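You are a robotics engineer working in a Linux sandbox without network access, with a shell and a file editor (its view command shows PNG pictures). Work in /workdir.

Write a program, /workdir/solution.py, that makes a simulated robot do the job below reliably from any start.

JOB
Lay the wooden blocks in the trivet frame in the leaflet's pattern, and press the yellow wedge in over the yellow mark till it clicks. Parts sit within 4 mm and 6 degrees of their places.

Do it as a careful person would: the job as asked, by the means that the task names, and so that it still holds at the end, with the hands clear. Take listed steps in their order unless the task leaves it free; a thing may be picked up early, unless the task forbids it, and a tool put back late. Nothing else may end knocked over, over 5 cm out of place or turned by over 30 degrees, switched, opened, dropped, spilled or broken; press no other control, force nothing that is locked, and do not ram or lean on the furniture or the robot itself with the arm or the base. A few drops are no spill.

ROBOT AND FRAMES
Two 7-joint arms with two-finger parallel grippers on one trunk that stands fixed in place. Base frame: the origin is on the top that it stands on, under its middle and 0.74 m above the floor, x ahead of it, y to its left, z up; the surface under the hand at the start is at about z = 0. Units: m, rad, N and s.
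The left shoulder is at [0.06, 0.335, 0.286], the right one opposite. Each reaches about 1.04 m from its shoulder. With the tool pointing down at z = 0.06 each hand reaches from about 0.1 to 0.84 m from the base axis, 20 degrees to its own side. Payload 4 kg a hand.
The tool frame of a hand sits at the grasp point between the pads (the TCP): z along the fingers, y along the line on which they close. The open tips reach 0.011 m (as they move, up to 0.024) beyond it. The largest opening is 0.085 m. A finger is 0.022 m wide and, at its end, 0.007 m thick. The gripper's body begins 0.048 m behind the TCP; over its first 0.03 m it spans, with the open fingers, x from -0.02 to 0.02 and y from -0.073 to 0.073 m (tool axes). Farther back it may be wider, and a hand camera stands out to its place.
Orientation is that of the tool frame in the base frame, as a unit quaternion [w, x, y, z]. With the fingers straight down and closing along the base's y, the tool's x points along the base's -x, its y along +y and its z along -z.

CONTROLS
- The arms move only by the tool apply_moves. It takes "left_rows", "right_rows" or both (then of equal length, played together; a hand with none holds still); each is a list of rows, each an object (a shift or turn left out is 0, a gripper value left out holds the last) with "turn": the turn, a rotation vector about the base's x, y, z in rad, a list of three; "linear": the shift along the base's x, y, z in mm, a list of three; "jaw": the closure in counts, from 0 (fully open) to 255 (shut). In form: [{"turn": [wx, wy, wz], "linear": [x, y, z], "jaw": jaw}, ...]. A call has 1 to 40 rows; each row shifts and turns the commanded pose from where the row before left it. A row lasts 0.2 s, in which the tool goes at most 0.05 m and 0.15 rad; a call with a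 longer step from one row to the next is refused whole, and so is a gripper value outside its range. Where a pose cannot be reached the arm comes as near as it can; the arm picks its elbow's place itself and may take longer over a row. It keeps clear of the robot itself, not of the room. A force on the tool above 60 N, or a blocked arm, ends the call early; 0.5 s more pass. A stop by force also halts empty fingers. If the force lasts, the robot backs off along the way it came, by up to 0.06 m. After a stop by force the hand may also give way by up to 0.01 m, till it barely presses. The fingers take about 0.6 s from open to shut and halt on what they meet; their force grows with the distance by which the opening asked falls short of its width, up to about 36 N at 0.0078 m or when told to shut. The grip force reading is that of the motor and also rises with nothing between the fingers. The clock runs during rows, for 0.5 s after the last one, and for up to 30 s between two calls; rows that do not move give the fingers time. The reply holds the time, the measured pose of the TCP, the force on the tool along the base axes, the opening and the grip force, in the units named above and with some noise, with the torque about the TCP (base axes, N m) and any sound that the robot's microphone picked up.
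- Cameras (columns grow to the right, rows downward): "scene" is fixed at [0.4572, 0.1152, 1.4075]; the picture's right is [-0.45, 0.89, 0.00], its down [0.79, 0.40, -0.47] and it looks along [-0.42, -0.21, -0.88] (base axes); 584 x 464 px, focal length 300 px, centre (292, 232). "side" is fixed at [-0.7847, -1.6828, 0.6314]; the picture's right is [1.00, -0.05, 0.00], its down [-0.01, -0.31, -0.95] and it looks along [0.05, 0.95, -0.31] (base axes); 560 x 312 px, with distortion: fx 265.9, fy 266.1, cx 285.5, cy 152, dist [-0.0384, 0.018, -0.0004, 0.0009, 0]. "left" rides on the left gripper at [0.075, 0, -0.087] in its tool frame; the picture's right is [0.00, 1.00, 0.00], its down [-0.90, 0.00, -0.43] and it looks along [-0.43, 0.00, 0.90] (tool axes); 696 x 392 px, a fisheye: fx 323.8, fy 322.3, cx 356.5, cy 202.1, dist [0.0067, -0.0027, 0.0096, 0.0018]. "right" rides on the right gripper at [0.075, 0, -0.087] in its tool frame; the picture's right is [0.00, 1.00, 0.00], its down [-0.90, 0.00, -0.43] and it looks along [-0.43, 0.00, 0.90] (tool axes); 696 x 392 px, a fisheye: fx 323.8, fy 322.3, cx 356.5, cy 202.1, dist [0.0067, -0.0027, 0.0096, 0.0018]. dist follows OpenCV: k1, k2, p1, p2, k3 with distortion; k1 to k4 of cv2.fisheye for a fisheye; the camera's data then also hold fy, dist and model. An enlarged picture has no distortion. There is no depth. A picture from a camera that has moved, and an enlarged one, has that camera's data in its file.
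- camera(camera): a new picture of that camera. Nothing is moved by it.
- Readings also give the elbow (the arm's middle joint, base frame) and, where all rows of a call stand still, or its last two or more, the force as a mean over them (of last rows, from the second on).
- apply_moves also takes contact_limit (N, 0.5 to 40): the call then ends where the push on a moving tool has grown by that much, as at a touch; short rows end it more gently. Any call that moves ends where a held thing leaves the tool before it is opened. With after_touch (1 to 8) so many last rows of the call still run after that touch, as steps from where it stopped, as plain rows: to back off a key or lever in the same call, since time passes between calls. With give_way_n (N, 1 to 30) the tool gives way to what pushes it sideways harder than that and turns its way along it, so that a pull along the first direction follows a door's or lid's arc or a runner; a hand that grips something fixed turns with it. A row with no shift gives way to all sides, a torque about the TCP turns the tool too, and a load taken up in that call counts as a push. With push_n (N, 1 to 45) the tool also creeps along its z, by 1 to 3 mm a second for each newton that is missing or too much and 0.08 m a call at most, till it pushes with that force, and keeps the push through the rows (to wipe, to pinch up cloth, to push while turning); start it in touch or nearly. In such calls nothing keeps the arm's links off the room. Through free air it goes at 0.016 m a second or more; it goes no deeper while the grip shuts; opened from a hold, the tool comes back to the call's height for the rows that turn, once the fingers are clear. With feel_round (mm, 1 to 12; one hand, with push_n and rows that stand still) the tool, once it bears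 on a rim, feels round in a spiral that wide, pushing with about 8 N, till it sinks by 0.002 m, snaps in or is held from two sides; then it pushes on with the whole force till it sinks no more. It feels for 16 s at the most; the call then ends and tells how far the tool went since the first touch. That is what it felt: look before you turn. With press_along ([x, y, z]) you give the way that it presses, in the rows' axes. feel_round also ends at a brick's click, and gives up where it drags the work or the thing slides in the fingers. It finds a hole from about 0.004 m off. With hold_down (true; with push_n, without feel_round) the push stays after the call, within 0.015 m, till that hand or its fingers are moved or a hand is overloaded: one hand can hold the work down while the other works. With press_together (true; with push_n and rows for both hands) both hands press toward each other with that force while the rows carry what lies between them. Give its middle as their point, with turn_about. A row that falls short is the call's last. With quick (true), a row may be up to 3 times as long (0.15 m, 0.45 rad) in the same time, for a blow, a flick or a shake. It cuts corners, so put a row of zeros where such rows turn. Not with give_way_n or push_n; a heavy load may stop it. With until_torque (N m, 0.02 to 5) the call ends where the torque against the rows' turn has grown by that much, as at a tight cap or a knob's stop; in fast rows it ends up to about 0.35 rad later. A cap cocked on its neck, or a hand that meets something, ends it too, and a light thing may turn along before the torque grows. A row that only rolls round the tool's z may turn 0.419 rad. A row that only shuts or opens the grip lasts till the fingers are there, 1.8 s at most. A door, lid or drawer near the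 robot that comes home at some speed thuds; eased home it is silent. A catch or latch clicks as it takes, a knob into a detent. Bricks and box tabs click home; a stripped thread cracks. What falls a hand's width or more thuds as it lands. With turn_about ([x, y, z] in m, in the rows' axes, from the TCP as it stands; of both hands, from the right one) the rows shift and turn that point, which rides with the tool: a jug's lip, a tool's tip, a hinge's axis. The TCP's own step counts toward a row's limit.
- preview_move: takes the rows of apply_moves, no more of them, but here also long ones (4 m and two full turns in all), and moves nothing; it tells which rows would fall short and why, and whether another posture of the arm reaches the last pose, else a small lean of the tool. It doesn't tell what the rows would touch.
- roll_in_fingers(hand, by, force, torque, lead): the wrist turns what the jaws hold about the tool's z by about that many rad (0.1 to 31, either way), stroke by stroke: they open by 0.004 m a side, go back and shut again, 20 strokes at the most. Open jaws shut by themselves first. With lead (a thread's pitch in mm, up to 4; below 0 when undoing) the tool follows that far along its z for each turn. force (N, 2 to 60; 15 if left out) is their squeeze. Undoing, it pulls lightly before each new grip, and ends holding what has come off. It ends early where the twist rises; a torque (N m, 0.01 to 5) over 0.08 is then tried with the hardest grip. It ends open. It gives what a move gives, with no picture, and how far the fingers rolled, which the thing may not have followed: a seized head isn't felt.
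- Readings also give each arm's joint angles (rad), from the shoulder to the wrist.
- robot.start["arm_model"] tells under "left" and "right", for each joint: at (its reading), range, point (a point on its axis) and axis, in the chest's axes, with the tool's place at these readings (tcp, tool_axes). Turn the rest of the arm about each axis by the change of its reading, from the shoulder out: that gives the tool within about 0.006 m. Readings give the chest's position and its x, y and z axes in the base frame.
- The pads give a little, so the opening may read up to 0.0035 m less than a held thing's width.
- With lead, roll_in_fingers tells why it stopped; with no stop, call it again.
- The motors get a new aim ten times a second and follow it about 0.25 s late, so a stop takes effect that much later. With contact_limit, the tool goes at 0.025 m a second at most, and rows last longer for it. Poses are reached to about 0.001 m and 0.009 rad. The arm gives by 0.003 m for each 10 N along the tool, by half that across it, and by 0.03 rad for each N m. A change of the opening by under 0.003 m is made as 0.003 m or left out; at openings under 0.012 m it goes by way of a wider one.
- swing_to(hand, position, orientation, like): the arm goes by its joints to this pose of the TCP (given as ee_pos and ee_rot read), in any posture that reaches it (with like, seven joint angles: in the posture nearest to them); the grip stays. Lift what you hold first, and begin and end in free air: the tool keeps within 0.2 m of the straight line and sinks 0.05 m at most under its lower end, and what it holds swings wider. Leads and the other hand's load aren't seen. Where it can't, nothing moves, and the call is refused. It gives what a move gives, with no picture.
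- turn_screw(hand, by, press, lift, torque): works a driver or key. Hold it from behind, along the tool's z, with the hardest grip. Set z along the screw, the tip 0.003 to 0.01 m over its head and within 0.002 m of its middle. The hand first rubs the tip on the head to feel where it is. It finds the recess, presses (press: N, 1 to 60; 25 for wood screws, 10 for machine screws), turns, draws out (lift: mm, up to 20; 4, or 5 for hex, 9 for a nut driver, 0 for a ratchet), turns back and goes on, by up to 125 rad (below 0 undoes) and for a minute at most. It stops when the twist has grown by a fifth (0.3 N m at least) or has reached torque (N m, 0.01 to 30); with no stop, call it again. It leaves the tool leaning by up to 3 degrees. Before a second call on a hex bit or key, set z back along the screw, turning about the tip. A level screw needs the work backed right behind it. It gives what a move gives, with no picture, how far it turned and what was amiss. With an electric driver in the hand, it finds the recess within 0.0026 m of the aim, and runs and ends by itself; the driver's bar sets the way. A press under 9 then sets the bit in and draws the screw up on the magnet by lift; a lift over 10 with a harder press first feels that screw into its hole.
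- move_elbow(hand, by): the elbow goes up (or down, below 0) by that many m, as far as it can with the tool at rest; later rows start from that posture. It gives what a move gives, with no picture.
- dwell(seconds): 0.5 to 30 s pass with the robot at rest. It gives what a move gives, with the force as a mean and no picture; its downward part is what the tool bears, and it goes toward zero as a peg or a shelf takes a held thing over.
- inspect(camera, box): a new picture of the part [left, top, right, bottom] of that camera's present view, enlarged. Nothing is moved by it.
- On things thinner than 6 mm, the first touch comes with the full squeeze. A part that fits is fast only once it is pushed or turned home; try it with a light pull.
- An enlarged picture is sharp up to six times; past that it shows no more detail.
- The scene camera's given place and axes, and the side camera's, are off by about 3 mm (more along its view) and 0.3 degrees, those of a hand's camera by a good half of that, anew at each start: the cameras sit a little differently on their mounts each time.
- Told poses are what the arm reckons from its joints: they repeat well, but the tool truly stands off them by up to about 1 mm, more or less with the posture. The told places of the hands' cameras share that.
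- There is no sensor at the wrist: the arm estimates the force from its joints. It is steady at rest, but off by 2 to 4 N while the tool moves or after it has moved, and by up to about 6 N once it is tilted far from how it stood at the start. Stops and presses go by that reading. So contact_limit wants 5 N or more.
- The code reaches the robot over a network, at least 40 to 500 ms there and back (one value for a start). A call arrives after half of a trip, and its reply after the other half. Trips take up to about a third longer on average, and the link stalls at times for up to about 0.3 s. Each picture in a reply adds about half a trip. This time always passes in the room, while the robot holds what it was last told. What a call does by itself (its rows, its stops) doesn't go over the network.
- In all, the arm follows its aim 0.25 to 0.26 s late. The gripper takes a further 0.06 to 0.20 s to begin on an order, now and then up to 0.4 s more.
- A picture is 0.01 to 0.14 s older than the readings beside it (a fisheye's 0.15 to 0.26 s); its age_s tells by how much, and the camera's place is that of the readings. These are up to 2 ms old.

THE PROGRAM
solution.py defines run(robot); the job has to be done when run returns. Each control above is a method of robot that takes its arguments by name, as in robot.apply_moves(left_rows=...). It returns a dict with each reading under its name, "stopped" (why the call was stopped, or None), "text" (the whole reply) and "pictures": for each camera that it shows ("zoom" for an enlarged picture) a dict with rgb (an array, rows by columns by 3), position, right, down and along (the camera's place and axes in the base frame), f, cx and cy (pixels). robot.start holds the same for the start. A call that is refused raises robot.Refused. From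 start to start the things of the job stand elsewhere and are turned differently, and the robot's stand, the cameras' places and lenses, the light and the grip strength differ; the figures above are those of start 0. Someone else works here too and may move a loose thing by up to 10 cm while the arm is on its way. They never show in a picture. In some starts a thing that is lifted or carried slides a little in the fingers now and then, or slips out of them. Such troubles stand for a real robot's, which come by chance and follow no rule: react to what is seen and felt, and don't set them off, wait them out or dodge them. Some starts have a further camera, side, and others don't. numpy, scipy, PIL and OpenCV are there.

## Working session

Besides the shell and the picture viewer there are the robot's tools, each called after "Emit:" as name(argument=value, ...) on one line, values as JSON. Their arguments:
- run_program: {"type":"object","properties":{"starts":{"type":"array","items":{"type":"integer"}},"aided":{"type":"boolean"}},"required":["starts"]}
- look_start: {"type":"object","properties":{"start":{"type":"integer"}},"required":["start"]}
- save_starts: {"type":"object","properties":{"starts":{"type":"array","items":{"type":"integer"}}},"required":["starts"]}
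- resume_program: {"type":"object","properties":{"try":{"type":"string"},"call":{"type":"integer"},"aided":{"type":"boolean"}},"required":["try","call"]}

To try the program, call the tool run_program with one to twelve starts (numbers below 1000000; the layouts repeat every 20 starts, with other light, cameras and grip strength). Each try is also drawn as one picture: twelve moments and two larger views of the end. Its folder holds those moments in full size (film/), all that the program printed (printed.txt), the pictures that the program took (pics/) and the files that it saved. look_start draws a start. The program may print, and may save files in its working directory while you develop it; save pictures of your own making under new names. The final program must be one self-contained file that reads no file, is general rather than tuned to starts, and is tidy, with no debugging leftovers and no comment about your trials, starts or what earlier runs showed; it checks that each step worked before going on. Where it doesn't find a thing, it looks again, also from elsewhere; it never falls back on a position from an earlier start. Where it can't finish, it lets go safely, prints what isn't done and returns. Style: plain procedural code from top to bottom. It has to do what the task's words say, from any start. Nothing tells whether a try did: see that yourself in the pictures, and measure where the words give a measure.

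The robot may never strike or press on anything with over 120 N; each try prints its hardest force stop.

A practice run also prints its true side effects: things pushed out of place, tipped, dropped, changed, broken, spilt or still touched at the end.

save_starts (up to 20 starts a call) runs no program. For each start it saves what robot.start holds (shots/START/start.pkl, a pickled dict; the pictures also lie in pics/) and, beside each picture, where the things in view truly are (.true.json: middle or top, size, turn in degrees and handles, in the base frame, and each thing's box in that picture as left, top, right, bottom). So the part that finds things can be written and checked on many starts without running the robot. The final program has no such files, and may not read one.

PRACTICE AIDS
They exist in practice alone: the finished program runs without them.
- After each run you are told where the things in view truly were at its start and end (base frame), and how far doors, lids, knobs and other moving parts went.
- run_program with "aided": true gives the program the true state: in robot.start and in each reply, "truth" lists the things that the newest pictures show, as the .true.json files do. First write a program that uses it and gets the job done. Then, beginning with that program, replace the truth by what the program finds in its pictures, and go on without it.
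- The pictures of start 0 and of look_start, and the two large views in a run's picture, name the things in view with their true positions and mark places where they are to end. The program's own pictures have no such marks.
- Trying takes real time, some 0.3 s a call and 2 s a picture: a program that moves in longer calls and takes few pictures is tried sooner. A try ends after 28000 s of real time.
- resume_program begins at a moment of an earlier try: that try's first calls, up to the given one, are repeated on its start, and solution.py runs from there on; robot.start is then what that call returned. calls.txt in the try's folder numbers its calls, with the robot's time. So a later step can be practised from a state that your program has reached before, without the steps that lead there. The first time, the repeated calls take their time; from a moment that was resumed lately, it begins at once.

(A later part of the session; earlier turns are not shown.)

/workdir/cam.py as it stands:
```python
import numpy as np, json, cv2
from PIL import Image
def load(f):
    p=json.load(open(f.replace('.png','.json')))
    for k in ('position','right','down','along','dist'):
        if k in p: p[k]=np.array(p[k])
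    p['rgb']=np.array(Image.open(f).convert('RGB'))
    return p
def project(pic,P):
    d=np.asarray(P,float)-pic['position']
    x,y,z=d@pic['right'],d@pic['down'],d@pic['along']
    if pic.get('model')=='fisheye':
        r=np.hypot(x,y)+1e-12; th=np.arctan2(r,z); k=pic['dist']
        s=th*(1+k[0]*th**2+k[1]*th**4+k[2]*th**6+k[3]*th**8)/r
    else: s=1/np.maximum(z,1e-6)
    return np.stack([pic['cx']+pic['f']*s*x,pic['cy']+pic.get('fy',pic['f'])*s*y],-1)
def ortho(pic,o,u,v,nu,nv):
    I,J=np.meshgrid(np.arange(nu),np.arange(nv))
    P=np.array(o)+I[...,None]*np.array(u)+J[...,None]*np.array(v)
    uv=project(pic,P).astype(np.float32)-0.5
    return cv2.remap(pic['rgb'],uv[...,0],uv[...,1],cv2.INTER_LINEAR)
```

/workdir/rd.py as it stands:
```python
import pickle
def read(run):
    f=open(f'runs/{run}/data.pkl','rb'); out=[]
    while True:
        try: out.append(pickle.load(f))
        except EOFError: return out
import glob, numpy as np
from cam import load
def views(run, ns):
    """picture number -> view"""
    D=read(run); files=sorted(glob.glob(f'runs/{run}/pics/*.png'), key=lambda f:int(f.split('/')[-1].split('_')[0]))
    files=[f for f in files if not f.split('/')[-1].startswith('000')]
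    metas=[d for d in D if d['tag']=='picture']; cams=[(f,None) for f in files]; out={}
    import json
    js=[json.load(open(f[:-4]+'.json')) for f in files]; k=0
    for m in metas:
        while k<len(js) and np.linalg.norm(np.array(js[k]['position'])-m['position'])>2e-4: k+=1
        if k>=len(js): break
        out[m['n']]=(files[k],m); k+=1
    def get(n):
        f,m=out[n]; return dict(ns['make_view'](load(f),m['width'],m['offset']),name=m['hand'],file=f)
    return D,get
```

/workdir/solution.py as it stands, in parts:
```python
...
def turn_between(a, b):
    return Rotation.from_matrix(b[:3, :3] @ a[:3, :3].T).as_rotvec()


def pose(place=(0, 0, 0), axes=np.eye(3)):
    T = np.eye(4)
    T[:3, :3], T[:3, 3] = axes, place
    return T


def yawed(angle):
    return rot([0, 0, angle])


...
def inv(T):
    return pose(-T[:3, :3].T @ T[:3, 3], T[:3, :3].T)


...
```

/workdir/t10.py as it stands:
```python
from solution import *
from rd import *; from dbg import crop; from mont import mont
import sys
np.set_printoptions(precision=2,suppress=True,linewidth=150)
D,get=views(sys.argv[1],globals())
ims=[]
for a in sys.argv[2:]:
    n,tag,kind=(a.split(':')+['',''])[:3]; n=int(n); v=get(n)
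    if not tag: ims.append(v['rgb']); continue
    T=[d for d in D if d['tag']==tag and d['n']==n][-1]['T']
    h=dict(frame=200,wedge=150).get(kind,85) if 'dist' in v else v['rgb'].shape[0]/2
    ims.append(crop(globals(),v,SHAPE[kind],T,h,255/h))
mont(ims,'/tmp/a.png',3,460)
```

View /workdir/runs/024_start83/film.png

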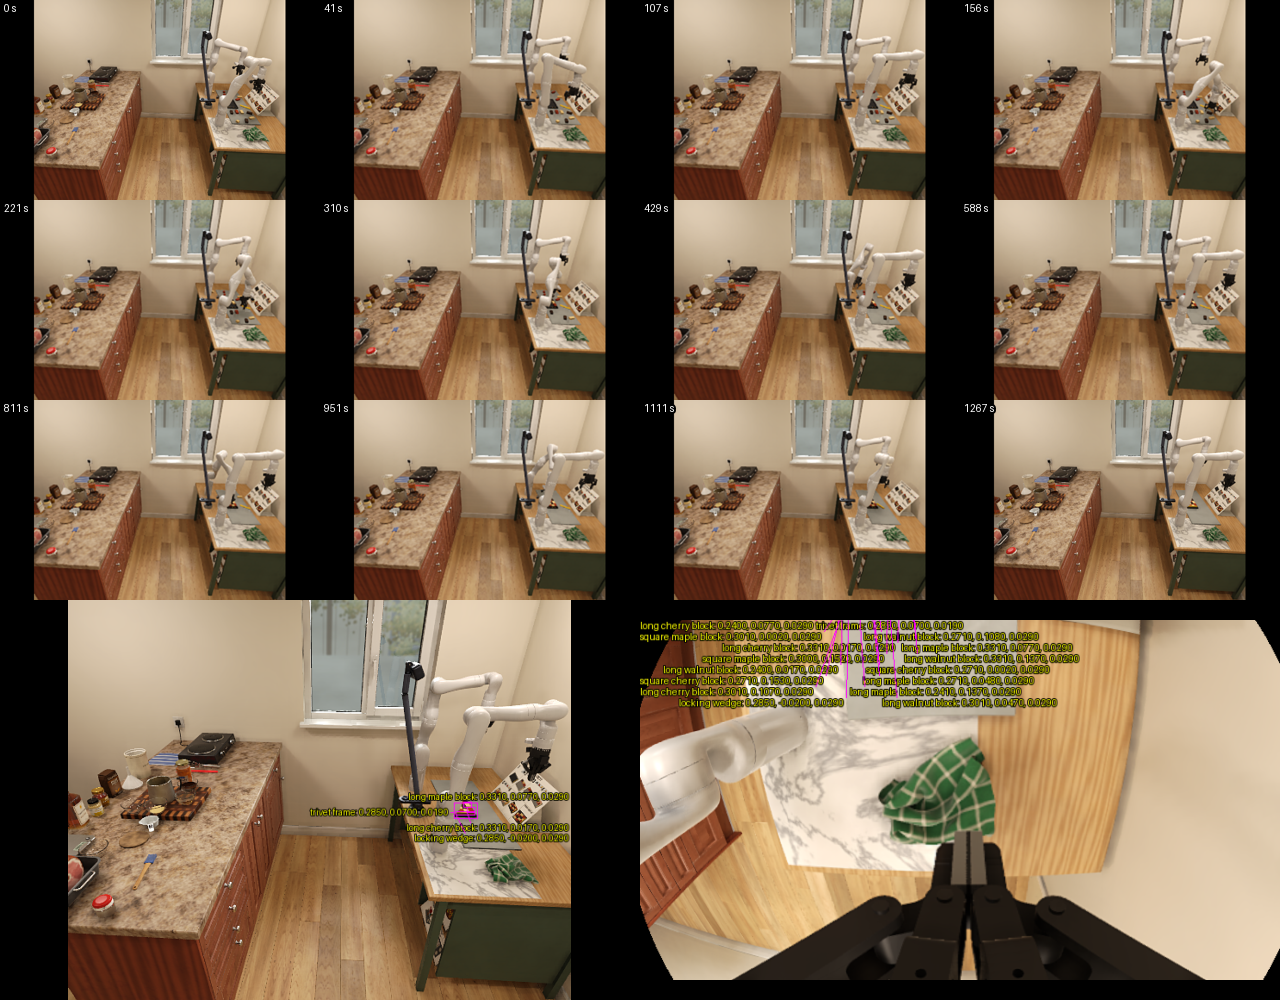

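```bash
cd /workdir; for x in 85:815 89:82 88:571 93:433 95:483 83:595; do s=${x%:*}; t=${x#*:}; echo "== $s"; grep -B5 -A4 "^$t p.* FAILED" runs/024_start$s/log.txt | cut -c1-150; done; echo; tail -22 runs/024_start82/log.txt | cut -c1-220; tail -28 runs/024_start85/log.txt | cut -c1-150
```

```text
== 85
798 p81 grip 0.0136 [0.373 -0.692 0.047]
809 p81 state 14 808.70
815 p82 slid 0.00948 [-0.3 -0.1 2.8] -0.257
815 p82 held 0.814 [0.434 -0.180 0.357] [-0.0 1.7 0.0]
815 p82 frame 0.448 [1.9 0.8 0.1] [0.0 -0.0 1.7]
815 p82 FAILED step
820 p83 slid 0.0744 [-1.3 0.2 5.5] 0.767
820 p83 held 0.781 [-0.235 -0.098 0.357] [-0.027 -0.013 0.030]
826 p83 aside [0.399 -0.080 0.020]
834 p83 noroute left [0.410 0.330 0.440] [0.310 0.460 0.310]
== 89
10 p1 end 0.612
57 p11 survey 8 15 [0.265 0.029 0.016]
57 p11 state 0 56.70
57 p11 plan right long walnut 0.556 0 [0.000 -0.000 -1.000]
82 p13 examine long walnut right [0.389 -0.227 0.012] [-0.000 0.000 1.000] 0.0327 [1.4 2.5 -8.9]
82 p13 FAILED step
114 p21 survey 8 15 [0.265 0.029 0.016]
114 p21 state 0 113.70
114 p21 plan right long walnut 0.197 0 [0.000 0.000 -1.000]
143 p23 examine long walnut right [0.342 -0.286 0.020] [0.000 0.000 1.000] 0.83 [0.4 -0.2 -1.3]
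== 88
558 p69 frame 0.798 [-0.195 0.690 0.025] [0.005 -0.006 0.027]
558 p69 slot 0.511 [0.840 0.479 -0.616] [-1.000 -1.000] 0
558 p69 state 11 557.80
558 p69 plan right long maple 4.23 1 [-0.000 -0.000 -1.000]
571 p71 examine long maple right [0.297 -0.353 0.023] [0.000 -0.000 1.000] 0.468 [0.9 0.5 2.2]
571 p71 FAILED step
599 p79 survey 8 4 [0.261 -0.057 0.018]
599 p79 state 11 598.60
599 p79 plan right long maple 0.408 0 [0.000 -0.000 -1.000]
617 p81 examine long maple right [0.379 -0.354 0.021] [-0.000 0.000 1.000] 0.875 [-0.1 -1.9 0.2]
== 93
416 p50 reply right stopped in row 5 (right hand): the force on the tool changed by as much as was asked; the  []
417 p50 aside [0.360 -0.141 0.021]
418 p50 state 6 418.50
418 p50 plan left square maple 1.4 0 [-0.004 0.001 -1.000]
433 p52 examine square maple left [0.360 -0.142 0.022] [0.000 -0.000 1.000] 0.432 [-0.2 -0.7 1.4]
433 p52 FAILED step
461 p60 survey 8 9 [0.265 -0.074 0.019]
461 p60 state 6 460.60
461 p60 plan left square maple 3.17 0 [0.000 -0.000 -1.000]
486 p62 examine square maple left [0.351 -0.223 0.022] [0.000 -0.000 1.000] 0.826 [-2.7 -2.6 -0.4]
== 95
469 p51 frame 0.756 [0.018 -0.169 -0.110] [0.017 -0.011 -0.020]
469 p51 slot 0.648 [0.702 0.289 -0.468] [0.000 -0.500] 0
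469 p51 state 8 469.40
469 p51 plan right long walnut 4.76 1 [-0.288 -0.065 -0.955]
483 p53 examine long walnut right [0.291 -0.289 0.024] [-0.000 0.000 1.000] 0.0278 [22.3 3.0 2.1]
483 p53 FAILED step
517 p61 survey 8 7 [0.216 -0.002 0.017]
517 p61 state 8 517.20
517 p61 plan right long walnut 0.18 0 [0.000 -0.000 -1.000]
536 p63 examine long walnut right [0.335 -0.320 0.021] [-0.000 -0.000 1.000] 0.818 [-0.503 0.089 -0.982]
== 83
583 p68 frame 0.882 [-0.331 0.112 0.022] [-0.143 -0.028 -0.003]
583 p68 slot 0.568 [0.835 0.440 -0.877] [1.5 0.5] 1
583 p68 state 8 582.70
583 p68 plan right long walnut 0.715 0 [0.000 0.000 -1.000]
595 p70 examine long walnut right [0.357 -0.289 0.012] [0.000 0.000 1.000] 0.125 [-2.1 -3.9 -8.7]
595 p70 FAILED step
629 p78 survey 8 7 [0.285 0.069 0.019]
629 p78 state 8 628.60
629 p78 plan right long walnut 0.279 0 [-0.000 0.000 -1.000]
648 p80 examine long walnut right [0.364 -0.229 0.019] [-0.000 0.000 1.000] 0.862 [0.633 -0.906 -0.561]

772 p90 push True [-0.028 0.762 -0.624] 0
775 p91 frame 0.802 [0.071 0.306 0.115] [-0.008 -0.020 -0.029]
775 p91 slot 0.486 [0.329 0.187 -0.845] [1.000 -1.000] 0
775 p91 state 14 775.20
775 p91 plan right wedge yellow 0.173 0 [0.238 0.028 -0.971]
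781 p93 examine wedge yellow right [0.418 -0.078 0.021] [-0.000 0.000 1.000] 0.888 [-1.9 -1.1 -2.3]
788 p93 grip 0.0133 [-0.465 -0.552 0.423]
793 p94 slid -0.0087 [-0.3 -0.2 3.0] 0.338
793 p94 held 0.841 [-0.039 -0.086 0.213] [-0.044 -0.524 0.050]
793 p94 frame 0.768 [0.027 -0.145 0.235] [0.009 -0.062 0.072]
796 p94 down 5.53 True [0.160 0.513 0.098]
801 p95 frame 0.756 [0.307 -0.225 -0.055] [-0.001 0.031 -0.040]
801 p95 slot 0.935 [0.1 0.8 3.5] [3.2 -0.3 -0.3]
806 p95 reply right None ['right hand out of reach, approached as far as the arm can: row 13 (row 13: joint 4 at its end (1 is at the shoulder); short by 0.008 m and 0.122 rad)']
807 p95 reply right None ['right hand out of reach, approached as far as the arm can: row 3 (row 3: joint 4 at its end (1 is at the shoulder); short by 0.006 m and 0.017 rad)']
807 p95 push False [1.4 5.6 15.0] 0
812 p96 frame 0.82 [-0.081 -0.019 -0.005] [-0.011 0.011 -0.120]
812 p96 slot 0.971 [-0.0 0.2 2.7] [0.036 -0.151 -0.238]
816 p96 press -0.703 [0.4, -1.0, 5.6] False
818 p96 press -1.9 [-1.0, -1.2, 12.2] False
819 p96 reply right None ['heard: snap']
819 p96 press -3 [-3.2, -3.4, 19.3] True
815 p82 FAILED step
820 p83 slid 0.0744 [-1.3 0.2 5.5] 0.767
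820 p83 held 0.781 [-0.235 -0.098 0.357] [-0.027 -0.013 0.030]
826 p83 aside [0.399 -0.080 0.020]
834 p83 noroute left [0.410 0.330 0.440] [0.310 0.460 0.310]
858 p90 survey 7 1 [0.286 -0.128 0.017]
858 p90 state 14 858.30
858 p90 plan right wedge yellow 0.106 0 [0.223 0.128 -0.966]
880 p92 examine wedge yellow right [0.399 -0.079 0.021] [0.000 0.000 1.000] 0.862 [-0.6 -2.1 -7.5]
888 p92 grip 0.0132 [0.015 0.044 -0.503]
895 p93 slid -0.0119 [-0.7 0.0 5.3] 0.982
895 p93 held 0.869 [-0.296 -0.178 0.328] [-0.030 -0.139 0.106]
895 p93 frame 0.874 [0.6 -1.5 0.2] [0.021 -0.045 0.103]
899 p93 reply right stopped in row 7 (right hand): the force on the tool changed by as much as was asked; the  []
899 p93 down 6.2 False [0.3 -0.2 1.8]
905 p94 frame 0.891 [0.066 0.194 0.150] [0.025 0.012 -0.028]
905 p94 slot 0.965 [-0.1 -1.2 5.7] [-3.8 -0.5 0.1]
908 p95 frame 0.886 [0.055 0.061 0.181] [0.035 0.004 -0.032]
908 p95 slot 0.964 [0.0 -1.2 5.7] [-4.0 -1.1 0.2]
910 p96 frame 0.883 [0.029 0.029 0.219] [0.043 0.006 -0.006]
910 p96 slot 0.966 [0.0 -1.2 5.6] [-4.0 -1.0 0.2]
912 p97 frame 0.905 [-0.115 -0.182 0.136] [0.031 0.026 -0.021]
912 p97 slot 0.959 [-0.0 -0.3 2.8] [0.205 -0.473 0.205]
917 p97 reply right stopped in row 8 (right hand): the force on the tool changed by as much as was asked; the  []
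917 p97 press 0.736 [1.8, -2.1, 3.0] False
919 p97 press 0.636 [0.9, -2.6, 10.6] False
921 p97 reply right None ['heard: snap']
921 p97 press -0.564 [0.1, -3.4, 16.0] True
```

```bash
cd /workdir; grep " frame " runs/024_start85/log.txt | tail -12 | cut -c1-120; python t10.py 024_start85 82:frame:frame 82 93:frame:frame;  cat runs/024_*/log.txt | awk '$3=="frame"{print $4}' | sort -n | head -12 | tr '\n' ' '; python - <<'E'
from solution import *
from rd import *
np.set_printoptions(precision=2,suppress=True)
D=read('024_start85')
F=pose([.285,-.130,.018],yawed(np.radians(-90)))
for d in D:
    if d['tag']=='frame' and d['n']>66: T=inv(F)@d['T']; print(d['n'],T[:3,3]*1000,np.degrees(turn_between(np.eye(4),T)).round(2))
E
```

```text
577 p63 frame 0.926 [-0.068 -0.100 -0.256] [0.002 0.038 0.075]
640 p69 frame 0.877 [-0.934 -0.002 0.296] [0.018 -0.008 0.079]
656 p70 frame 0.869 [-0.082 0.095 -0.056] [-0.009 -0.015 -0.003]
664 p71 frame 0.866 [0.050 -0.256 -0.126] [-0.002 -0.029 -0.007]
732 p77 frame 0.857 [0.125 0.232 -0.031] [0.144 0.119 0.024]
748 p78 frame 0.881 [-0.238 -0.052 0.079] [0.018 -0.002 0.007]
815 p82 frame 0.448 [1.9 0.8 0.1] [0.0 -0.0 1.7]
895 p93 frame 0.874 [0.6 -1.5 0.2] [0.021 -0.045 0.103]
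905 p94 frame 0.891 [0.066 0.194 0.150] [0.025 0.012 -0.028]
908 p95 frame 0.886 [0.055 0.061 0.181] [0.035 0.004 -0.032]
910 p96 frame 0.883 [0.029 0.029 0.219] [0.043 0.006 -0.006]
912 p97 frame 0.905 [-0.115 -0.182 0.136] [0.031 0.026 -0.021]
0.448 0.632 0.644 0.646 0.653 0.661 0.665 0.67 0.687 0.697 0.698 0.7 69 [ 0.98 -2.19  2.61] [ 0.26 -0.07 -0.06]
70 [ 0.88 -2.27  2.55] [ 0.27 -0.07 -0.06]
71 [ 1.14 -2.22  2.43] [ 0.3  -0.08 -0.07]
77 [ 0.9  -2.09  2.4 ] [ 0.18  0.07 -0.04]
78 [ 0.96 -2.33  2.48] [ 0.18  0.08 -0.03]
82 [ 0.15 -0.46  2.56] [0.2  0.11 1.68]
93 [-0.09  1.11 -0.61] [0.04 0.01 0.21]
94 [-0.28  1.18 -0.46] [0.03 0.04 0.18]
95 [-0.34  1.23 -0.28] [0.03 0.07 0.15]
96 [-0.37  1.26 -0.06] [0.02 0.12 0.14]
97 [-0.19  1.15  0.07] [-0.01  0.15  0.12]
```

View /tmp/a.png

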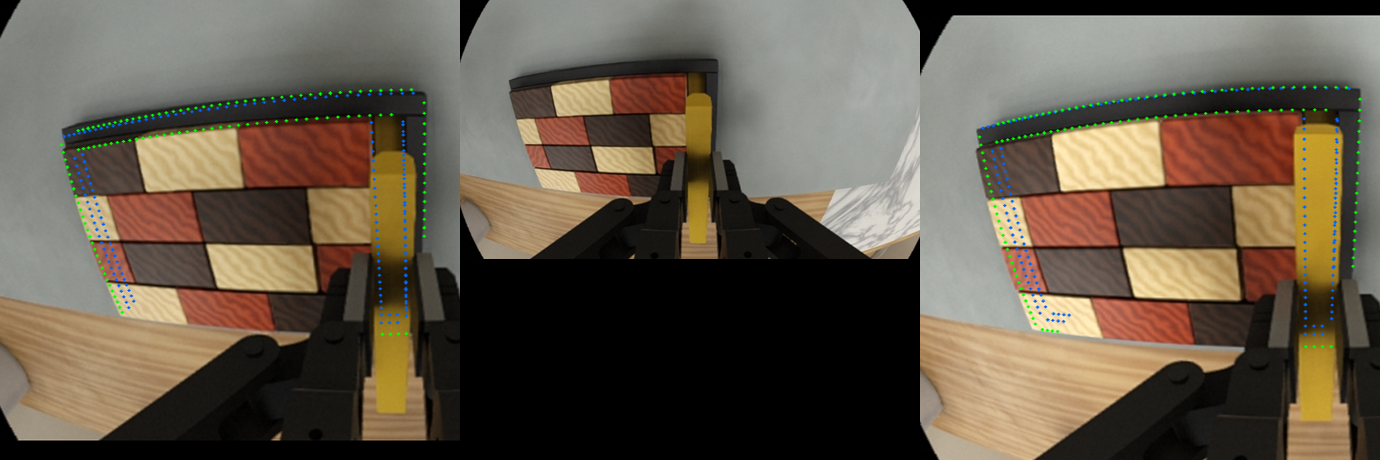

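```bash
cd /workdir; ls; cat src/build.sh 2>/dev/null || cat build.sh; wc -l src/*.py
```

```text
base.py
build.sh
cam.py
dbg.py
ed.py
kin.py
lib_truth.py
m1.py
m2.py
m3.py
m4.py
m5.py
mont.py
pics
rd.py
res.py
runs
shots
solution.py
src
src_bak_016
src_bak_018
src_bak_020
start0
summ.py
t10.py
t11.py
t12.py
t13.py
t14.py
t15.py
t16.py
t17.py
t18.py
t19.py
t2.py
t20.py
t21.py
t22.py
t23.py
t24.py
t25.py
t26.py
t27.py
t28.py
t29.py
t3.py
t30.py
t31.py
t32.py
t33.py
t34.py
t35.py
t36.py
t37.py
t38.py
t39.py
t4.py
t5.py
t6.py
t7.py
t8.py
t9.py
t_fing.py
#!/bin/bash
cd /workdir
if [ "$1" = final ]; then cat src/00_head.py src/10_see.py src/20_arms.py src/30_find.py src/40_handle.py src/50_lay.py | grep -v '# DEBUG' > solution.py
else cat src/00_head.py src/05_debug.py src/10_see.py src/20_arms.py src/30_find.py src/40_handle.py src/50_lay.py > solution.py; fi
python -m pyflakes solution.py 2>/dev/null; python -c "import solution"; wc -l solution.py
   35 src/00_head.py
   53 src/05_debug.py
  236 src/10_see.py
  234 src/20_arms.py
  354 src/30_find.py
  385 src/40_handle.py
  284 src/50_lay.py
    9 src/99_survey.py
 1590 total
```

```bash
cd /workdir/src; cat 00_head.py 05_debug.py 10_see.py
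```

```text
"""Lays the wooden blocks in the trivet frame as the leaflet shows and locks them with the wedge."""
import itertools

import cv2
import numpy as np
from numpy.linalg import norm
from scipy import ndimage
from scipy.optimize import linear_sum_assignment
from scipy.spatial.transform import Rotation

# The robot.
SIDE = dict(left=1, right=-1)
SHOULDER = np.array([0.06, 0.335, 0.286])
UPPER_ARM, FOREARM, WRIST = 0.4208, 0.3143, 0.3095
POSTS = np.array([(x, y, z, radius) for x, y, radius, height in
                  ((0, 0, 0.047, 0.06), (0, 0, 0.036, 1.0), (0.06, 0.332, 0.048, 0.34), (0.06, -0.332, 0.048, 0.34))
                  for z in np.arange(0, height + 0.01, 0.015)])
JOINTS_LEAST = np.array([-1.9, -1.6, -1, 0.55, -1.7, -1.9, -2.7])
JOINTS_MOST = np.array([1.42, 1.6, 1, 2.5, 1.7, 1.9, 2.7])
FINGER = 0.007
OPEN = 0.085
CAMERA = np.array([[0, -0.9026, -0.4305, 0.075], [1, 0, 0, 0], [0, -0.4305, 0.9026, -0.087], [0, 0, 0, 1]])

# The kit, as half sizes. The frame's pose is the middle of its floor, with x toward the yellow mark.
HALF = dict(long=np.array([0.02975, 0.01475, 0.011]), square=np.array([0.01475, 0.01475, 0.011]),
            wedge=np.array([0.0595, 0.007, 0.011]))
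OUTSIDE, INSIDE = np.array([0.1075, 0.0705]), np.array([0.0975, 0.0605])
BOARD, WALL, MARK, CELL = 0.01, 0.008, 0.0145, 0.03
ROWS, COLUMNS = 4, 6

UP = np.array([0, 0, 1.0])
OVER = np.diag([1.0, -1, -1, 1])
FAINT = 1.0


import pickle
DBG = dict(job=None, n=0)
def debug_start(job):
    DBG.update(job=job, n=0, log=open("log.txt", "w"), data=open("data.pkl", "wb"))
    np.set_printoptions(precision=3, suppress=True, linewidth=200)
def debug(tag, *values, **data):
    if DBG["job"] is None: return
    def show(v):
        if isinstance(v, (float, np.floating)): return "%.3g" % v
        if isinstance(v, np.ndarray): return "[" + " ".join(("%.1f" if abs(v).max() > 1.001 else "%.3f") % x for x in v.ravel()) + "]"
        return str(v)
    print("%.0f p%d" % (DBG["job"]["now"]["clock"], DBG["n"]), tag, *map(show, values), file=DBG["log"], flush=True)
    pickle.dump(dict(data, tag=tag, n=DBG["n"]), DBG["data"]); DBG["data"].flush()
def debug_picture(job, hand, picture):
    DBG["n"] += 1
    pickle.dump(dict(tag="picture", n=DBG["n"], hand=hand, width=job["now"][hand + "_width"], offset=job["offset"][hand],
                     position=picture["position"], filled=sum(s["filled"] for s in job["slots"]), q=job["now"][hand + "_joint angles"]), DBG["data"]); DBG["data"].flush()
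def debug_end(job):
    print("filled", sum(s["filled"] for s in job["slots"]), "pictures", DBG["n"])


def debug_save(job):
    state = {k: v for k, v in job.items() if k not in ("robot", "now", "lens")}
    state["lens"] = {h: dict(job["lens"][h], rgb=np.zeros(job["lens"][h]["rgb"].shape, bool)[..., :1]) for h in SIDE}
    state["now"] = {k: v for k, v in job["now"].items() if k != "pictures"}
    import zlib
    debug("state", sum(s["filled"] for s in job["slots"]), "%.2f" % job["now"]["clock"], state=zlib.compress(pickle.dumps(state)), clock=job["now"]["clock"])
def debug_resume(job):
    if job["now"]["clock"] < 1: return False
    import zlib
    now = job["now"]
    job.update(pickle.loads(zlib.decompress(RESUME[min(RESUME, key=lambda c: abs(c - now["clock"]))])))
    if abs(now["clock"] - job["now"]["clock"]) > 0.5:
        job["now"] = dict(job["now"], **now)
        job["aim"] = {h: tool(job, h) for h in SIDE}
    return True
RESUME = None
def debug_reply(hand, reply):
    import re
    print("%.1f" % reply["clock"], list(reply), reply["text"], file=DBG.setdefault("texts", open("texts.txt", "a")), flush=True)
    extra = [l for l in reply["text"].split("\n") if re.search("reach|sound|click|hear|micro|thud", l, re.I)]
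    if reply["stopped"] or extra: debug("reply", hand, str(reply["stopped"])[:90], extra)
DROP = 0.0
def debug_drop(job, hand, rows, path, pace):
    held = job["held"][hand]
    rng = DBG.setdefault("rng", np.random.default_rng(int(abs(job["robot"].start["left_ee_pos"][0]) * 1e6) + int(job["lens"]["left"]["rgb"].sum()) % 1000))
    if not held or pace not in (0.045, 0.015) or len(rows) < 3 or job["held"][other(hand)]: return
    over = abs(at(inv(job["frame"]), path[-1][:3, 3])[:2]) < OUTSIDE
    if over.all() and rng.random() < DROP * (2 if held["kind"] == "wedge" else 1):
        k = max(0, len(rows) - int(rng.integers(4, 10)))
        rows[k]["jaw"] = jaw_for(held["width"] + 0.006)
        rows += [dict(linear=[0, 0, 0]) for _ in range(3)] + [dict(jaw=255)]
        debug("FORCED drop", held["kind"], held["wood"], pace, k, len(rows))
# ---------------------------------------------------------------- geometry

def unit(v):
    return np.asarray(v, float) / norm(v)


def rot(vector):
    return cv2.Rodrigues(np.asarray(vector, float))[0]


def turn_between(a, b):
    return Rotation.from_matrix(b[:3, :3] @ a[:3, :3].T).as_rotvec()


def pose(place=(0, 0, 0), axes=np.eye(3)):
    T = np.eye(4)
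    T[:3, :3], T[:3, 3] = axes, place
    return T


def yawed(angle):
    return rot([0, 0, angle])


def heading(v):
    return np.arctan2(v[1], v[0])


def wrap(angle, period=2 * np.pi):
    return (angle + period / 2) % period - period / 2


def inv(T):
    return pose(-T[:3, :3].T @ T[:3, 3], T[:3, :3].T)


def at(T, points):
    return np.asarray(points, float) @ T[:3, :3].T + T[:3, 3]


def shifted(T, shift):
    return pose(T[:3, 3] + shift, T[:3, :3])


def span(x, y, z):
    """A box, as its pose and half size, from its range along each axis."""
    ranges = np.array([x, y, z])
    return pose(ranges.mean(1)), abs(ranges[:, 1] - ranges[:, 0]) / 2


def carried(T, boxes, margin=0.0):
    return [(T @ B, half + margin) for B, half in boxes]


def gap(first, second):
    """The least gap between two lists of boxes, below zero where they overlap."""
    if not first or not second:
        return 1.0
    i, j = np.indices((len(first), len(second))).reshape(2, -1)
    (A, a), (B, b) = [[np.array(column)[k] for column in zip(*boxes)] for boxes, k in ((first, i), (second, j))]
    u, v = A[:, :3, :3].transpose(0, 2, 1), B[:, :3, :3].transpose(0, 2, 1)
    axes = np.concatenate([u, v, np.cross(u[:, :, None], v[:, None]).reshape(-1, 9, 3) + 1e-9], 1)
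    axes /= norm(axes, axis=2, keepdims=True)
    apart = abs(axes @ (A - B)[:, :3, 3:]) - abs(axes @ A[:, :3, :3]) @ a[..., None] - abs(axes @ B[:, :3, :3]) @ b[..., None]
    return apart.max(1).min()


def fingertip(width):
    """How far the tips reach beyond the TCP at this opening."""
    return np.sqrt(0.05715 ** 2 - (width / 2 - 0.005) ** 2) - 0.0323


def finger_boxes(width):
    tip, pad = fingertip(width), width / 2
    return [span((-x, x), (s * inner, s * outer), (tip - back, tip - front)) for s in (-1, 1)
            for x, inner, outer, front, back in ((0.011, pad, pad + FINGER, 0, 0.007),
                                                 (0.0135, pad, pad + 0.0135, 0.007, 0.04),
                                                 (0.02, 0.003 + 0.3 * width, 0.062 + 0.14 * width, 0.038, 0.09))]


def body_boxes():
    """The gripper's body with the wrist, the camera and the housing above it."""
    return [span((-0.057, 0.04), (-0.016, 0.016), (-0.125, -0.075)), span((-0.038, 0.038), (-0.04, 0.04), (-0.35, -0.075)),
            span((0.04, 0.105), (-0.016, 0.016), (-0.125, -0.077)), span((0, 0.088), (-0.052, 0.052), (-0.165, -0.128))]


def outline(edges, spacing, chamfer=0.0):
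    """Points along edges, each given by its two ends and the normals of its two faces."""
    rows = []
    for a, b, n1, n2 in edges:
        a, b = np.array(a, float), np.array(b, float)
        count = max(int(norm(b - a) / spacing), 2)
        for s in np.linspace(0, 1, count + 2)[1:-1]:
            rows.append([*(a + s * (b - a)), *unit(b - a), *n1, *n2])
    rows = np.array(rows)
    return dict(points=rows[:, :3], along=rows[:, 3:6], n1=rows[:, 6:9], n2=rows[:, 9:], chamfer=chamfer)


def prism(length, section):
    """The edges of a bar along x with this convex, anticlockwise (y, z) section."""
    h, n = length / 2, len(section)
    sides = np.roll(section, -1, 0) - section
    normals = [unit([0, dz, -dy]) for dy, dz in sides]
    edges = [([-h, *section[i]], [h, *section[i]], normals[i - 1], normals[i]) for i in range(n)]
    return edges + [([s * h, *section[i]], [s * h, *section[(i + 1) % n]], normals[i], [s, 0, 0])
                    for i in range(n) for s in (-1, 1)]


def box_edges(half):
    return prism(2 * half[0], np.array([[-1, -1], [1, -1], [1, 1], [-1, 1]]) * half[1:])


# ---------------------------------------------------------------- pictures

def make_view(picture, width, offset):
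    """A hand camera's picture, with the tool's pose and the camera's corrected place."""
    axes = np.array([picture["right"], picture["down"], picture["along"]]).T
    tool = pose(picture["position"], axes) @ inv(CAMERA)
    return dict(picture, axes=axes, tool=tool, eye=at(tool, CAMERA[:3, 3] + offset),
                image=cv2.GaussianBlur(picture["rgb"].astype(np.float32), (0, 0), 0.7),
                hand=carried(tool, finger_boxes(width), 0.0012))


def project(view, points):
    x, y, z = np.moveaxis((points - view["eye"]) @ view["axes"], -1, 0)
    if view.get("model") == "fisheye":
        r = np.hypot(x, y) + 1e-12
        angle = np.minimum(np.arctan2(r, z), 1.4)
        scale = angle * np.polyval([*view["dist"][::-1], 1], angle ** 2) / r
    else:
        scale = 1 / np.maximum(z, 1e-3)
    return np.stack([view["cx"] + view["f"] * scale * x,
                     view["cy"] + view.get("fy", view["f"]) * scale * y], -1) - 0.5


def sample(view, pixels):
    grid = pixels.reshape(len(pixels), -1, 2).astype(np.float32)
    colours = cv2.remap(view["image"], grid, None, cv2.INTER_LINEAR, borderMode=cv2.BORDER_REPLICATE)
    return colours.reshape(*pixels.shape[:-1], 3)


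def in_sight(view, points, boxes=()):
    """Which points lie in the picture and behind neither the fingers nor one of the boxes."""
    rows, columns = view["image"].shape[:2]
    pixels = project(view, points)
    seen = (pixels > 4).all(-1) & (pixels < [columns - 5, rows - 5]).all(-1)
    if view.get("model") == "fisheye":
        seen &= np.hypot(*np.moveaxis(pixels - [view["cx"], view["cy"]], -1, 0)) < 0.47 * columns
    for T, half in [*view["hand"], *boxes]:
        eye = (view["eye"] - T[:3, 3]) @ T[:3, :3]
        ray = (points - view["eye"]) @ T[:3, :3] + 1e-12
        a, b = (-half - eye) / ray, (half - eye) / ray
        enter, leave = np.minimum(a, b).max(-1), np.maximum(a, b).min(-1)
        seen &= ~((enter < leave) & (enter < 1) & (leave > 0))
    return seen


def visible_edges(view, shape, T, boxes):
    """The shape's edge points that this view shows, their directions and which of them are on its rim."""
    to_eye = at(inv(T), view["eye"]) - shape["points"]
    n1, n2 = shape["n1"], shape["n2"]
    f1, f2 = (n1 * to_eye).sum(1), (n2 * to_eye).sum(1)
    rim = (f1 > 0) != (f2 > 0)
    share = np.where(rim, (f1 > 0) == (f1 + f2 > 0), 0.5)[:, None]
    points = at(T, shape["points"] - shape["chamfer"] * (share * n1 + (1 - share) * n2))
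    keep = ((f1 > 0) | (f2 > 0)) & in_sight(view, points, boxes)
    return points[keep], shape["along"][keep] @ T[:3, :3].T, rim[keep]


def find_edges(view, points, along, reach):
    """Across each edge point, the offset (m) to the best step in colour, and that step's strength."""
    pixels = project(view, points)
    slope = np.stack([project(view, points + e) - pixels for e in 1e-4 * np.eye(3)], -1) / 1e-4
    tangent = np.einsum("nij,nj->ni", slope, along)
    tangent /= norm(tangent, axis=1, keepdims=True) + 1e-9
    normal = tangent[:, ::-1] * [-1, 1]
    pull = np.einsum("ni,nij->nj", normal, slope)
    scale = norm(pull, axis=1)
    reach = np.maximum(reach * scale, 1.5)
    steps = np.arange(-int(reach.max()) - 3, int(reach.max()) + 4)
    spots = (pixels[:, None, None] + steps[:, None, None] * normal[:, None, None]
             + np.array([-1.5, 0, 1.5])[:, None] * tangent[:, None, None])
    colours = sample(view, spots).mean(2)
    strength = (norm(colours[:, 2:] - colours[:, :-2], axis=2)
                / np.sqrt(colours[:, 1:-1].mean(2) + 25))
    before, here, after = strength[:, :-2], strength[:, 1:-1], strength[:, 2:]
    steps = steps[2:-2]
    rating = here * ((here >= before) & (here >= after)) * np.exp(-(steps / reach[:, None]) ** 2)
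    best = np.arange(len(points)), rating.argmax(1)
    bend = np.maximum(2 * here[best] - before[best] - after[best], 1e-6)
    offset = steps[best[1]] + np.clip((after[best] - before[best]) / (2 * bend), -0.5, 0.5)
    return offset / scale, here[best] * (rating[best] > 0), pull / scale[:, None], scale


def fit(views, shape, T, reaches, sigma, boxes=(), A=np.eye(3)):
    """Moves the shape's pose onto the edges in the views.

    sigma tells how far the pose may lie off its first guess: three shifts along and three turns about the axes A.
    Returns the pose and the share of the outline that the views bear out.
    """
    guess, stiffness = T, np.diag(1 / np.square(sigma))
    for reach in reaches:
        rows = []
        for view in views:
            points, along, rim = visible_edges(view, shape, T, boxes)
            if len(points):
                offset, strength, pull, scale = find_edges(view, points, along, reach)
                rows.append(np.column_stack([pull @ A, np.cross(points - T[:3, 3], pull) @ A, offset, strength, scale, rim]))
        if sum(len(r) for r in rows) < 12:
            return T, 0.0
        rows = np.vstack(rows)
        J, (offset, strength, scale, rim) = rows[:, :6], rows[:, 6:].T
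        noise = np.hypot(0.0004, 0.7 / scale)
        trust = strength ** 2 / (strength ** 2 + FAINT ** 2) * np.where(rim, 1, 0.4)
        off, step = np.r_[(T - guess)[:3, 3] @ A, turn_between(guess, T) @ A], np.zeros(6)
        for _ in range(4):
            weight = trust / noise ** 2 / (1 + ((offset - J @ step) / np.maximum(noise, reach / 3)) ** 2) ** 2
            step = np.linalg.solve(J.T @ (J * weight[:, None]) + stiffness, J.T @ (weight * offset) - stiffness @ off)
        T = pose(T[:3, 3] + A @ step[:3], rot(A @ step[3:]) @ T[:3, :3])
    borne = trust * np.exp(-((offset - J @ step) / (1.5 * noise)) ** 2)
    return T, borne.sum() / np.where(rim, 1, 0.4).sum()


def camera_offset(view, width):
    """How far the camera sits off its given place, told by where it sees the fingers' edges."""
    edges, x, pad = [], [1, 0, 0], width / 2
    for s in (-1, 1):
        edges += [([face, s * (pad + y), back], [face, s * (pad + y), front], x, x) for face, y, back, front in
                  ((0.011, 0.00184, -0.02, 0.004), (0.011, 0.00706, -0.02, -0.003), (-0.011, 0.00035, -0.018, 0.002))]
        edges += [([0.011, s * (pad + 0.0025), z], [0.011, s * (pad + 0.0065), z], x, x) for z in (-0.0262, 0.0082)]
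    shape, view = outline(edges, 0.001), dict(view, hand=[])
    T, _ = max((fit([view], shape, view["tool"] @ pose(guess), [0.0015, 0.001, 0.001, 0.0005], [0.03] * 3 + [1e-6] * 3)
                for guess in itertools.product((-0.002, 0, 0.002), repeat=3)), key=lambda result: result[1])
    return -at(inv(view["tool"]), T[:3, 3])
```

```bash
cd /workdir/src; cat 20_arms.py
```

```text
# ---------------------------------------------------------------- arms

ARCHES = [(0, 0, 0), (0, 0, 0.05), (0.06, 0, 0.05), (0, 0, 0.12), (-0.06, 0, 0.05), (0.12, 0, 0.12)]


def other(hand):
    return "right" if hand == "left" else "left"


def tool(job, hand):
    w, x, y, z = job["now"][hand + "_ee_rot"]
    return pose(job["now"][hand + "_ee_pos"], Rotation.from_quat([x, y, z, w]).as_matrix())


def opening(job, hand):
    return job["now"][hand + "_width"]


def jaw_for(width):
    return int(round(np.interp(width, [0, 0.0151, 0.0315, 0.0451, 0.0653, 0.0852], [255, 210, 160, 120, 60, 0])))


def downward(place, facing, lean=(0, 0, 0)):
    """A tool pose with the fingers down and the camera on the side of this heading."""
    return pose(place, rot(lean) @ yawed(facing) @ np.diag([1.0, -1, -1]))


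def from_shoulder(hand, T):
    return at(T, [0, 0, -WRIST]) - SHOULDER * [1, SIDE[hand], 1]


def joints(hand, T):
    """The joint angles that reach a tool pose with the elbow up."""
    wrist = from_shoulder(hand, T)
    elbow = np.arccos(np.clip((wrist @ wrist - UPPER_ARM ** 2 - FOREARM ** 2) / (2 * UPPER_ARM * FOREARM), -1, 1))
    lift = np.arccos(unit(wrist)[2]) - np.arctan2(FOREARM * np.sin(elbow), UPPER_ARM + FOREARM * np.cos(elbow))
    rest = (yawed(heading(wrist)) @ rot([0, lift + elbow, 0])).T @ T[:3, :3] @ yawed(np.pi)
    twist, bend, roll = heading(rest[:, 2]), np.arccos(np.clip(rest[2, 2], -1, 1)), heading(rest[2] * [-1, 1, 0])
    s = SIDE[hand]
    return np.array([-s * heading(wrist), lift, 0, elbow, s * twist, bend, s * roll])


def in_reach(hand, T, slack=0.0):
    """Whether the arm takes this pose at ease, clear of the mast and of where the other one is parked."""
    angles, wrist = joints(hand, T), from_shoulder(hand, T)
    return (np.all(angles < JOINTS_MOST + slack) and np.all(angles > JOINTS_LEAST - slack)
            and np.hypot(*wrist[:2]) > 0.15 and SIDE[hand] * wrist[1] + SHOULDER[1] > -0.29 - 0.1 * slack)


def part_box(part):
    return part["T"], HALF[part["kind"]]


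def thing_boxes(job, but=None):
    """The parts and the frame, as last seen."""
    boxes = [part_box(part) for part in job["parts"] if part is not but]
    if job["frame"] is not None:
        (x, y), (inner_x, inner_y) = OUTSIDE, INSIDE
        boxes += laid_boxes(job, job["frame"])
        boxes += carried(job["frame"], [span((s * inner_x, s * x), (-y, y), (-WALL, WALL)) for s in (-1, 1)]
                         + [span((-x, x), (s * inner_y, s * y), (-WALL, WALL)) for s in (-1, 1)]
                         + [span((-x, x), (-y, y), (-WALL, 0))])
    return boxes


def room_gap(job, T, width):
    """How far the hand stays from the mast, the arms' feet, the leaflet and the wall."""
    boxes = carried(T, finger_boxes(width) + body_boxes())
    posts = min((norm(np.maximum(abs(at(inv(B), POSTS[:, :3])) - half, 0), axis=1) - POSTS[:, 3]).min() for B, half in boxes)
    return min(posts, gap(boxes, job["leaflet"] + job["wall"]))


def clearance(job, hand, T, width, but=None, alone=False):
    """How much room the hand has at a pose, beyond the margins that it needs; alone: with the other hand parked."""
    things = thing_boxes(job, but)
    board = [span((-1, 1), (-1, 1), (-1, BOARD))]
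    rest = carried(rest_pose(other(hand)) if alone else job["aim"][other(hand)],
                   finger_boxes(opening(job, other(hand))) + body_boxes())
    fingers, body = carried(T, finger_boxes(width)), carried(T, body_boxes())
    return min(gap(fingers, things) - 0.002, gap(body, things + board) - 0.006,
               gap(fingers + body, rest) - 0.008, room_gap(job, T, width) - 0.012)


def take_reply(job, reply, hand):
    """Keeps a reply's readings and the commanded pose. Tells whether the call ran to its end."""
    job["now"] = reply
    debug_reply(hand, reply)  # DEBUG
    done = not reply["stopped"] and "out of reach" not in reply["text"]
    if not done:
        job["aim"][hand] = tool(job, hand)
    return done


def move(job, hand, path, pace=0.035, jaw=None, still=0, **options):
    """Takes the tool through these poses. Tells whether it got there."""
    rows = []
    for a, b in zip([job["aim"][hand], *path], path):
        shift, turn = b[:3, 3] - a[:3, 3], turn_between(a, b)
        count = int(max(norm(shift) / pace, norm(turn) / 0.14)) + 1
        rows += [dict(linear=(1000 * shift / count).tolist(), turn=(turn / count).tolist()) for _ in range(count)]
    rows += [dict(linear=[0, 0, 0]) for _ in range(still)]
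    if jaw is not None:
        rows[0]["jaw"] = jaw
    debug_drop(job, hand, rows, path, pace)  # DEBUG
    job["aim"][hand] = path[-1]
    return all(take_reply(job, job["robot"].apply_moves(**{hand + "_rows": rows[i:i + 40]}, **options), hand)
               for i in range(0, len(rows), 40))


def set_jaw(job, hand, width):
    rows = [dict(jaw=jaw_for(width)), dict(linear=[0, 0, 0])]
    return take_reply(job, job["robot"].apply_moves(**{hand + "_rows": rows}), hand)


def lean_and_facing(T):
    axis = np.cross(-UP, T[:3, 2])
    lean = axis / (norm(axis) + 1e-9) * np.arctan2(norm(axis), -T[2, 2])
    return lean, heading(rot(-lean) @ T[:3, 0])


def free_path(hand, start, goal, arch, long_way):
    """Poses from start to goal that arch by this much and keep the wrist away from the shoulder."""
    (lean0, facing0), (lean1, facing1) = lean_and_facing(start), lean_and_facing(goal)
    turn = wrap(facing1 - facing0)
    turn -= long_way * np.sign(turn) * 2 * np.pi
    least = min(np.hypot(*from_shoulder(hand, start)[:2]), np.hypot(*from_shoulder(hand, goal)[:2]), 0.28)
    count = int(max(norm(goal[:3, 3] - start[:3, 3]) / 0.03, np.hypot(turn, norm(lean1 - lean0)) / 0.13, norm(arch) / 0.01)) + 1
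    path = []
    for s in np.linspace(0, 1, count + 1)[1:]:
        place = (1 - s) * start[:3, 3] + s * goal[:3, 3] + np.array(arch) * min(1, 4 * s, 4 - 4 * s)
        T = downward(place, facing0 + s * turn, (1 - s) * lean0 + s * lean1)
        out = from_shoulder(hand, T) * [1, 1, 0]
        path.append(shifted(T, unit(out) * max(0, least - norm(out))))
    return path


def route(job, hand, start, goal, width):
    """The clearest of a few ways through free air from start to goal; None if none is clear."""
    held, things = job["held"][hand], thing_boxes(job)
    best, best_room = None, min(clearance(job, hand, start, width), 0) - 0.004
    for arch, long_way in itertools.product(ARCHES, (0, 1, -1)):
        path = free_path(hand, start, goal, arch, long_way)
        rolls = [joints(hand, T)[6] for T in [start, *path]]
        if abs(np.diff(rolls)).max() < 2 and all(in_reach(hand, T, 0.2) for T in path):
            room = min(clearance(job, hand, T, width) for T in path)
            if held:
                room = min(room, gap([(T @ held["T"], HALF[held["kind"]]) for T in path], things) - 0.005)
            if room > best_room + 0.002:
                best, best_room = path, room
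            if room > 0.003:
                break
    return best


def travel(job, hand, goal, width=None):
    """Goes through free air to a pose. Tells whether it got there."""
    path = route(job, hand, job["aim"][hand], goal, max(opening(job, hand), width or 0))
    if path is None: debug("noroute", hand, job["aim"][hand][:3, 3], goal[:3, 3], start=job["aim"][hand], goal=goal, parts=job["parts"])  # DEBUG
    if path is None or not move(job, hand, path, 0.045, None if width is None else jaw_for(width), still=3):
        return False
    if norm(tool(job, hand)[:3, 3] - goal[:3, 3]) > 0.002:
        job["aim"][hand] = tool(job, hand)
        return move(job, hand, [goal], still=3)
    return True


def rest_pose(hand):
    return downward([0.41, 0.33 * SIDE[hand], 0.44], -SIDE[hand] * np.pi / 2)


def straighten(job, hand, T):
    """Swings the arm into the elbow-up posture at this pose."""
    x, y, z, w = Rotation.from_matrix(T[:3, :3]).as_quat().tolist()
    reply = job["robot"].swing_to(hand=hand, position=T[:3, 3].tolist(), orientation=[w, x, y, z],
                                  like=joints(hand, T).tolist())
    job["aim"][hand] = T
    return take_reply(job, reply, hand)


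def park(job, hand):
    """Takes a hand up and aside, out of the other's way."""
    goal = rest_pose(hand)
    if norm(job["aim"][hand][:3, 3] - goal[:3, 3]) > 0.01 and not travel(job, hand, goal):
        move(job, hand, [shifted(job["aim"][hand], 0.08 * UP)])
        travel(job, hand, goal)
    if abs(np.array(job["now"][hand + "_joint angles"]) - joints(hand, job["aim"][hand])).max() > 0.5:
        straighten(job, hand, goal)


def look(job, hand, point=None, size=0.05):
    """A picture from a hand's camera; with a point, an enlarged one of that much round it."""
    if point is None:
        picture = job["robot"].camera(camera=hand)["pictures"][hand]
    else:
        lens = job["lens"][hand]
        camera = tool(job, hand) @ CAMERA
        middle = project(dict(lens, eye=camera[:3, 3], axes=camera[:3, :3]), point)
        reach = min(lens["f"] * size / norm(point - camera[:3, 3]), 190)
        middle = np.clip(middle, reach, np.array(lens["rgb"].shape[1::-1]) - reach)
        box = np.r_[middle - reach, middle + reach].astype(int).tolist()
        picture = job["robot"].inspect(camera=hand, box=box)["pictures"]["zoom"]
    debug_picture(job, hand, picture)  # DEBUG
    return dict(make_view(picture, opening(job, hand), job["offset"][hand]), name=hand)


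def get_ready(job):
    """Brings both arms into a known posture and measures where their cameras sit and where the wall is."""
    for hand in SIDE:
        job["aim"][hand] = tool(job, hand)
        move(job, hand, [pose([0.35, 0.25 * SIDE[hand], 0.35], job["aim"][hand][:3, :3])], jaw=0)
    for hand in SIDE:
        if not straighten(job, hand, shifted(rest_pose(hand), [-0.05, 0, -0.09])):
            raise RuntimeError(f"the {hand} arm could not take its working posture")
        move(job, hand, [rest_pose(hand)], still=3)
        view = look(job, hand)
        job["offset"][hand] = camera_offset(view, opening(job, hand))
        if hand == "left":
            end = table_end(view)
            debug("end", end)  # DEBUG
            job["wall"] = [span((-1, 1), (end - 0.015, 2), (0, 1)), span((-1, 0.15), (end - 0.09, 2), (0.1, 1))]


def sweep(job, stops, x, height):
    """Pictures of the table from above, taken with each hand at these distances from the middle."""
    views = []
    for hand in SIDE:
        park(job, other(hand))
        for y in stops:
            if travel(job, hand, downward([x, y * SIDE[hand], height], -SIDE[hand] * np.pi / 2),
                      None if job["held"][hand] else OPEN):
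                views.append(look(job, hand))
    return views
```

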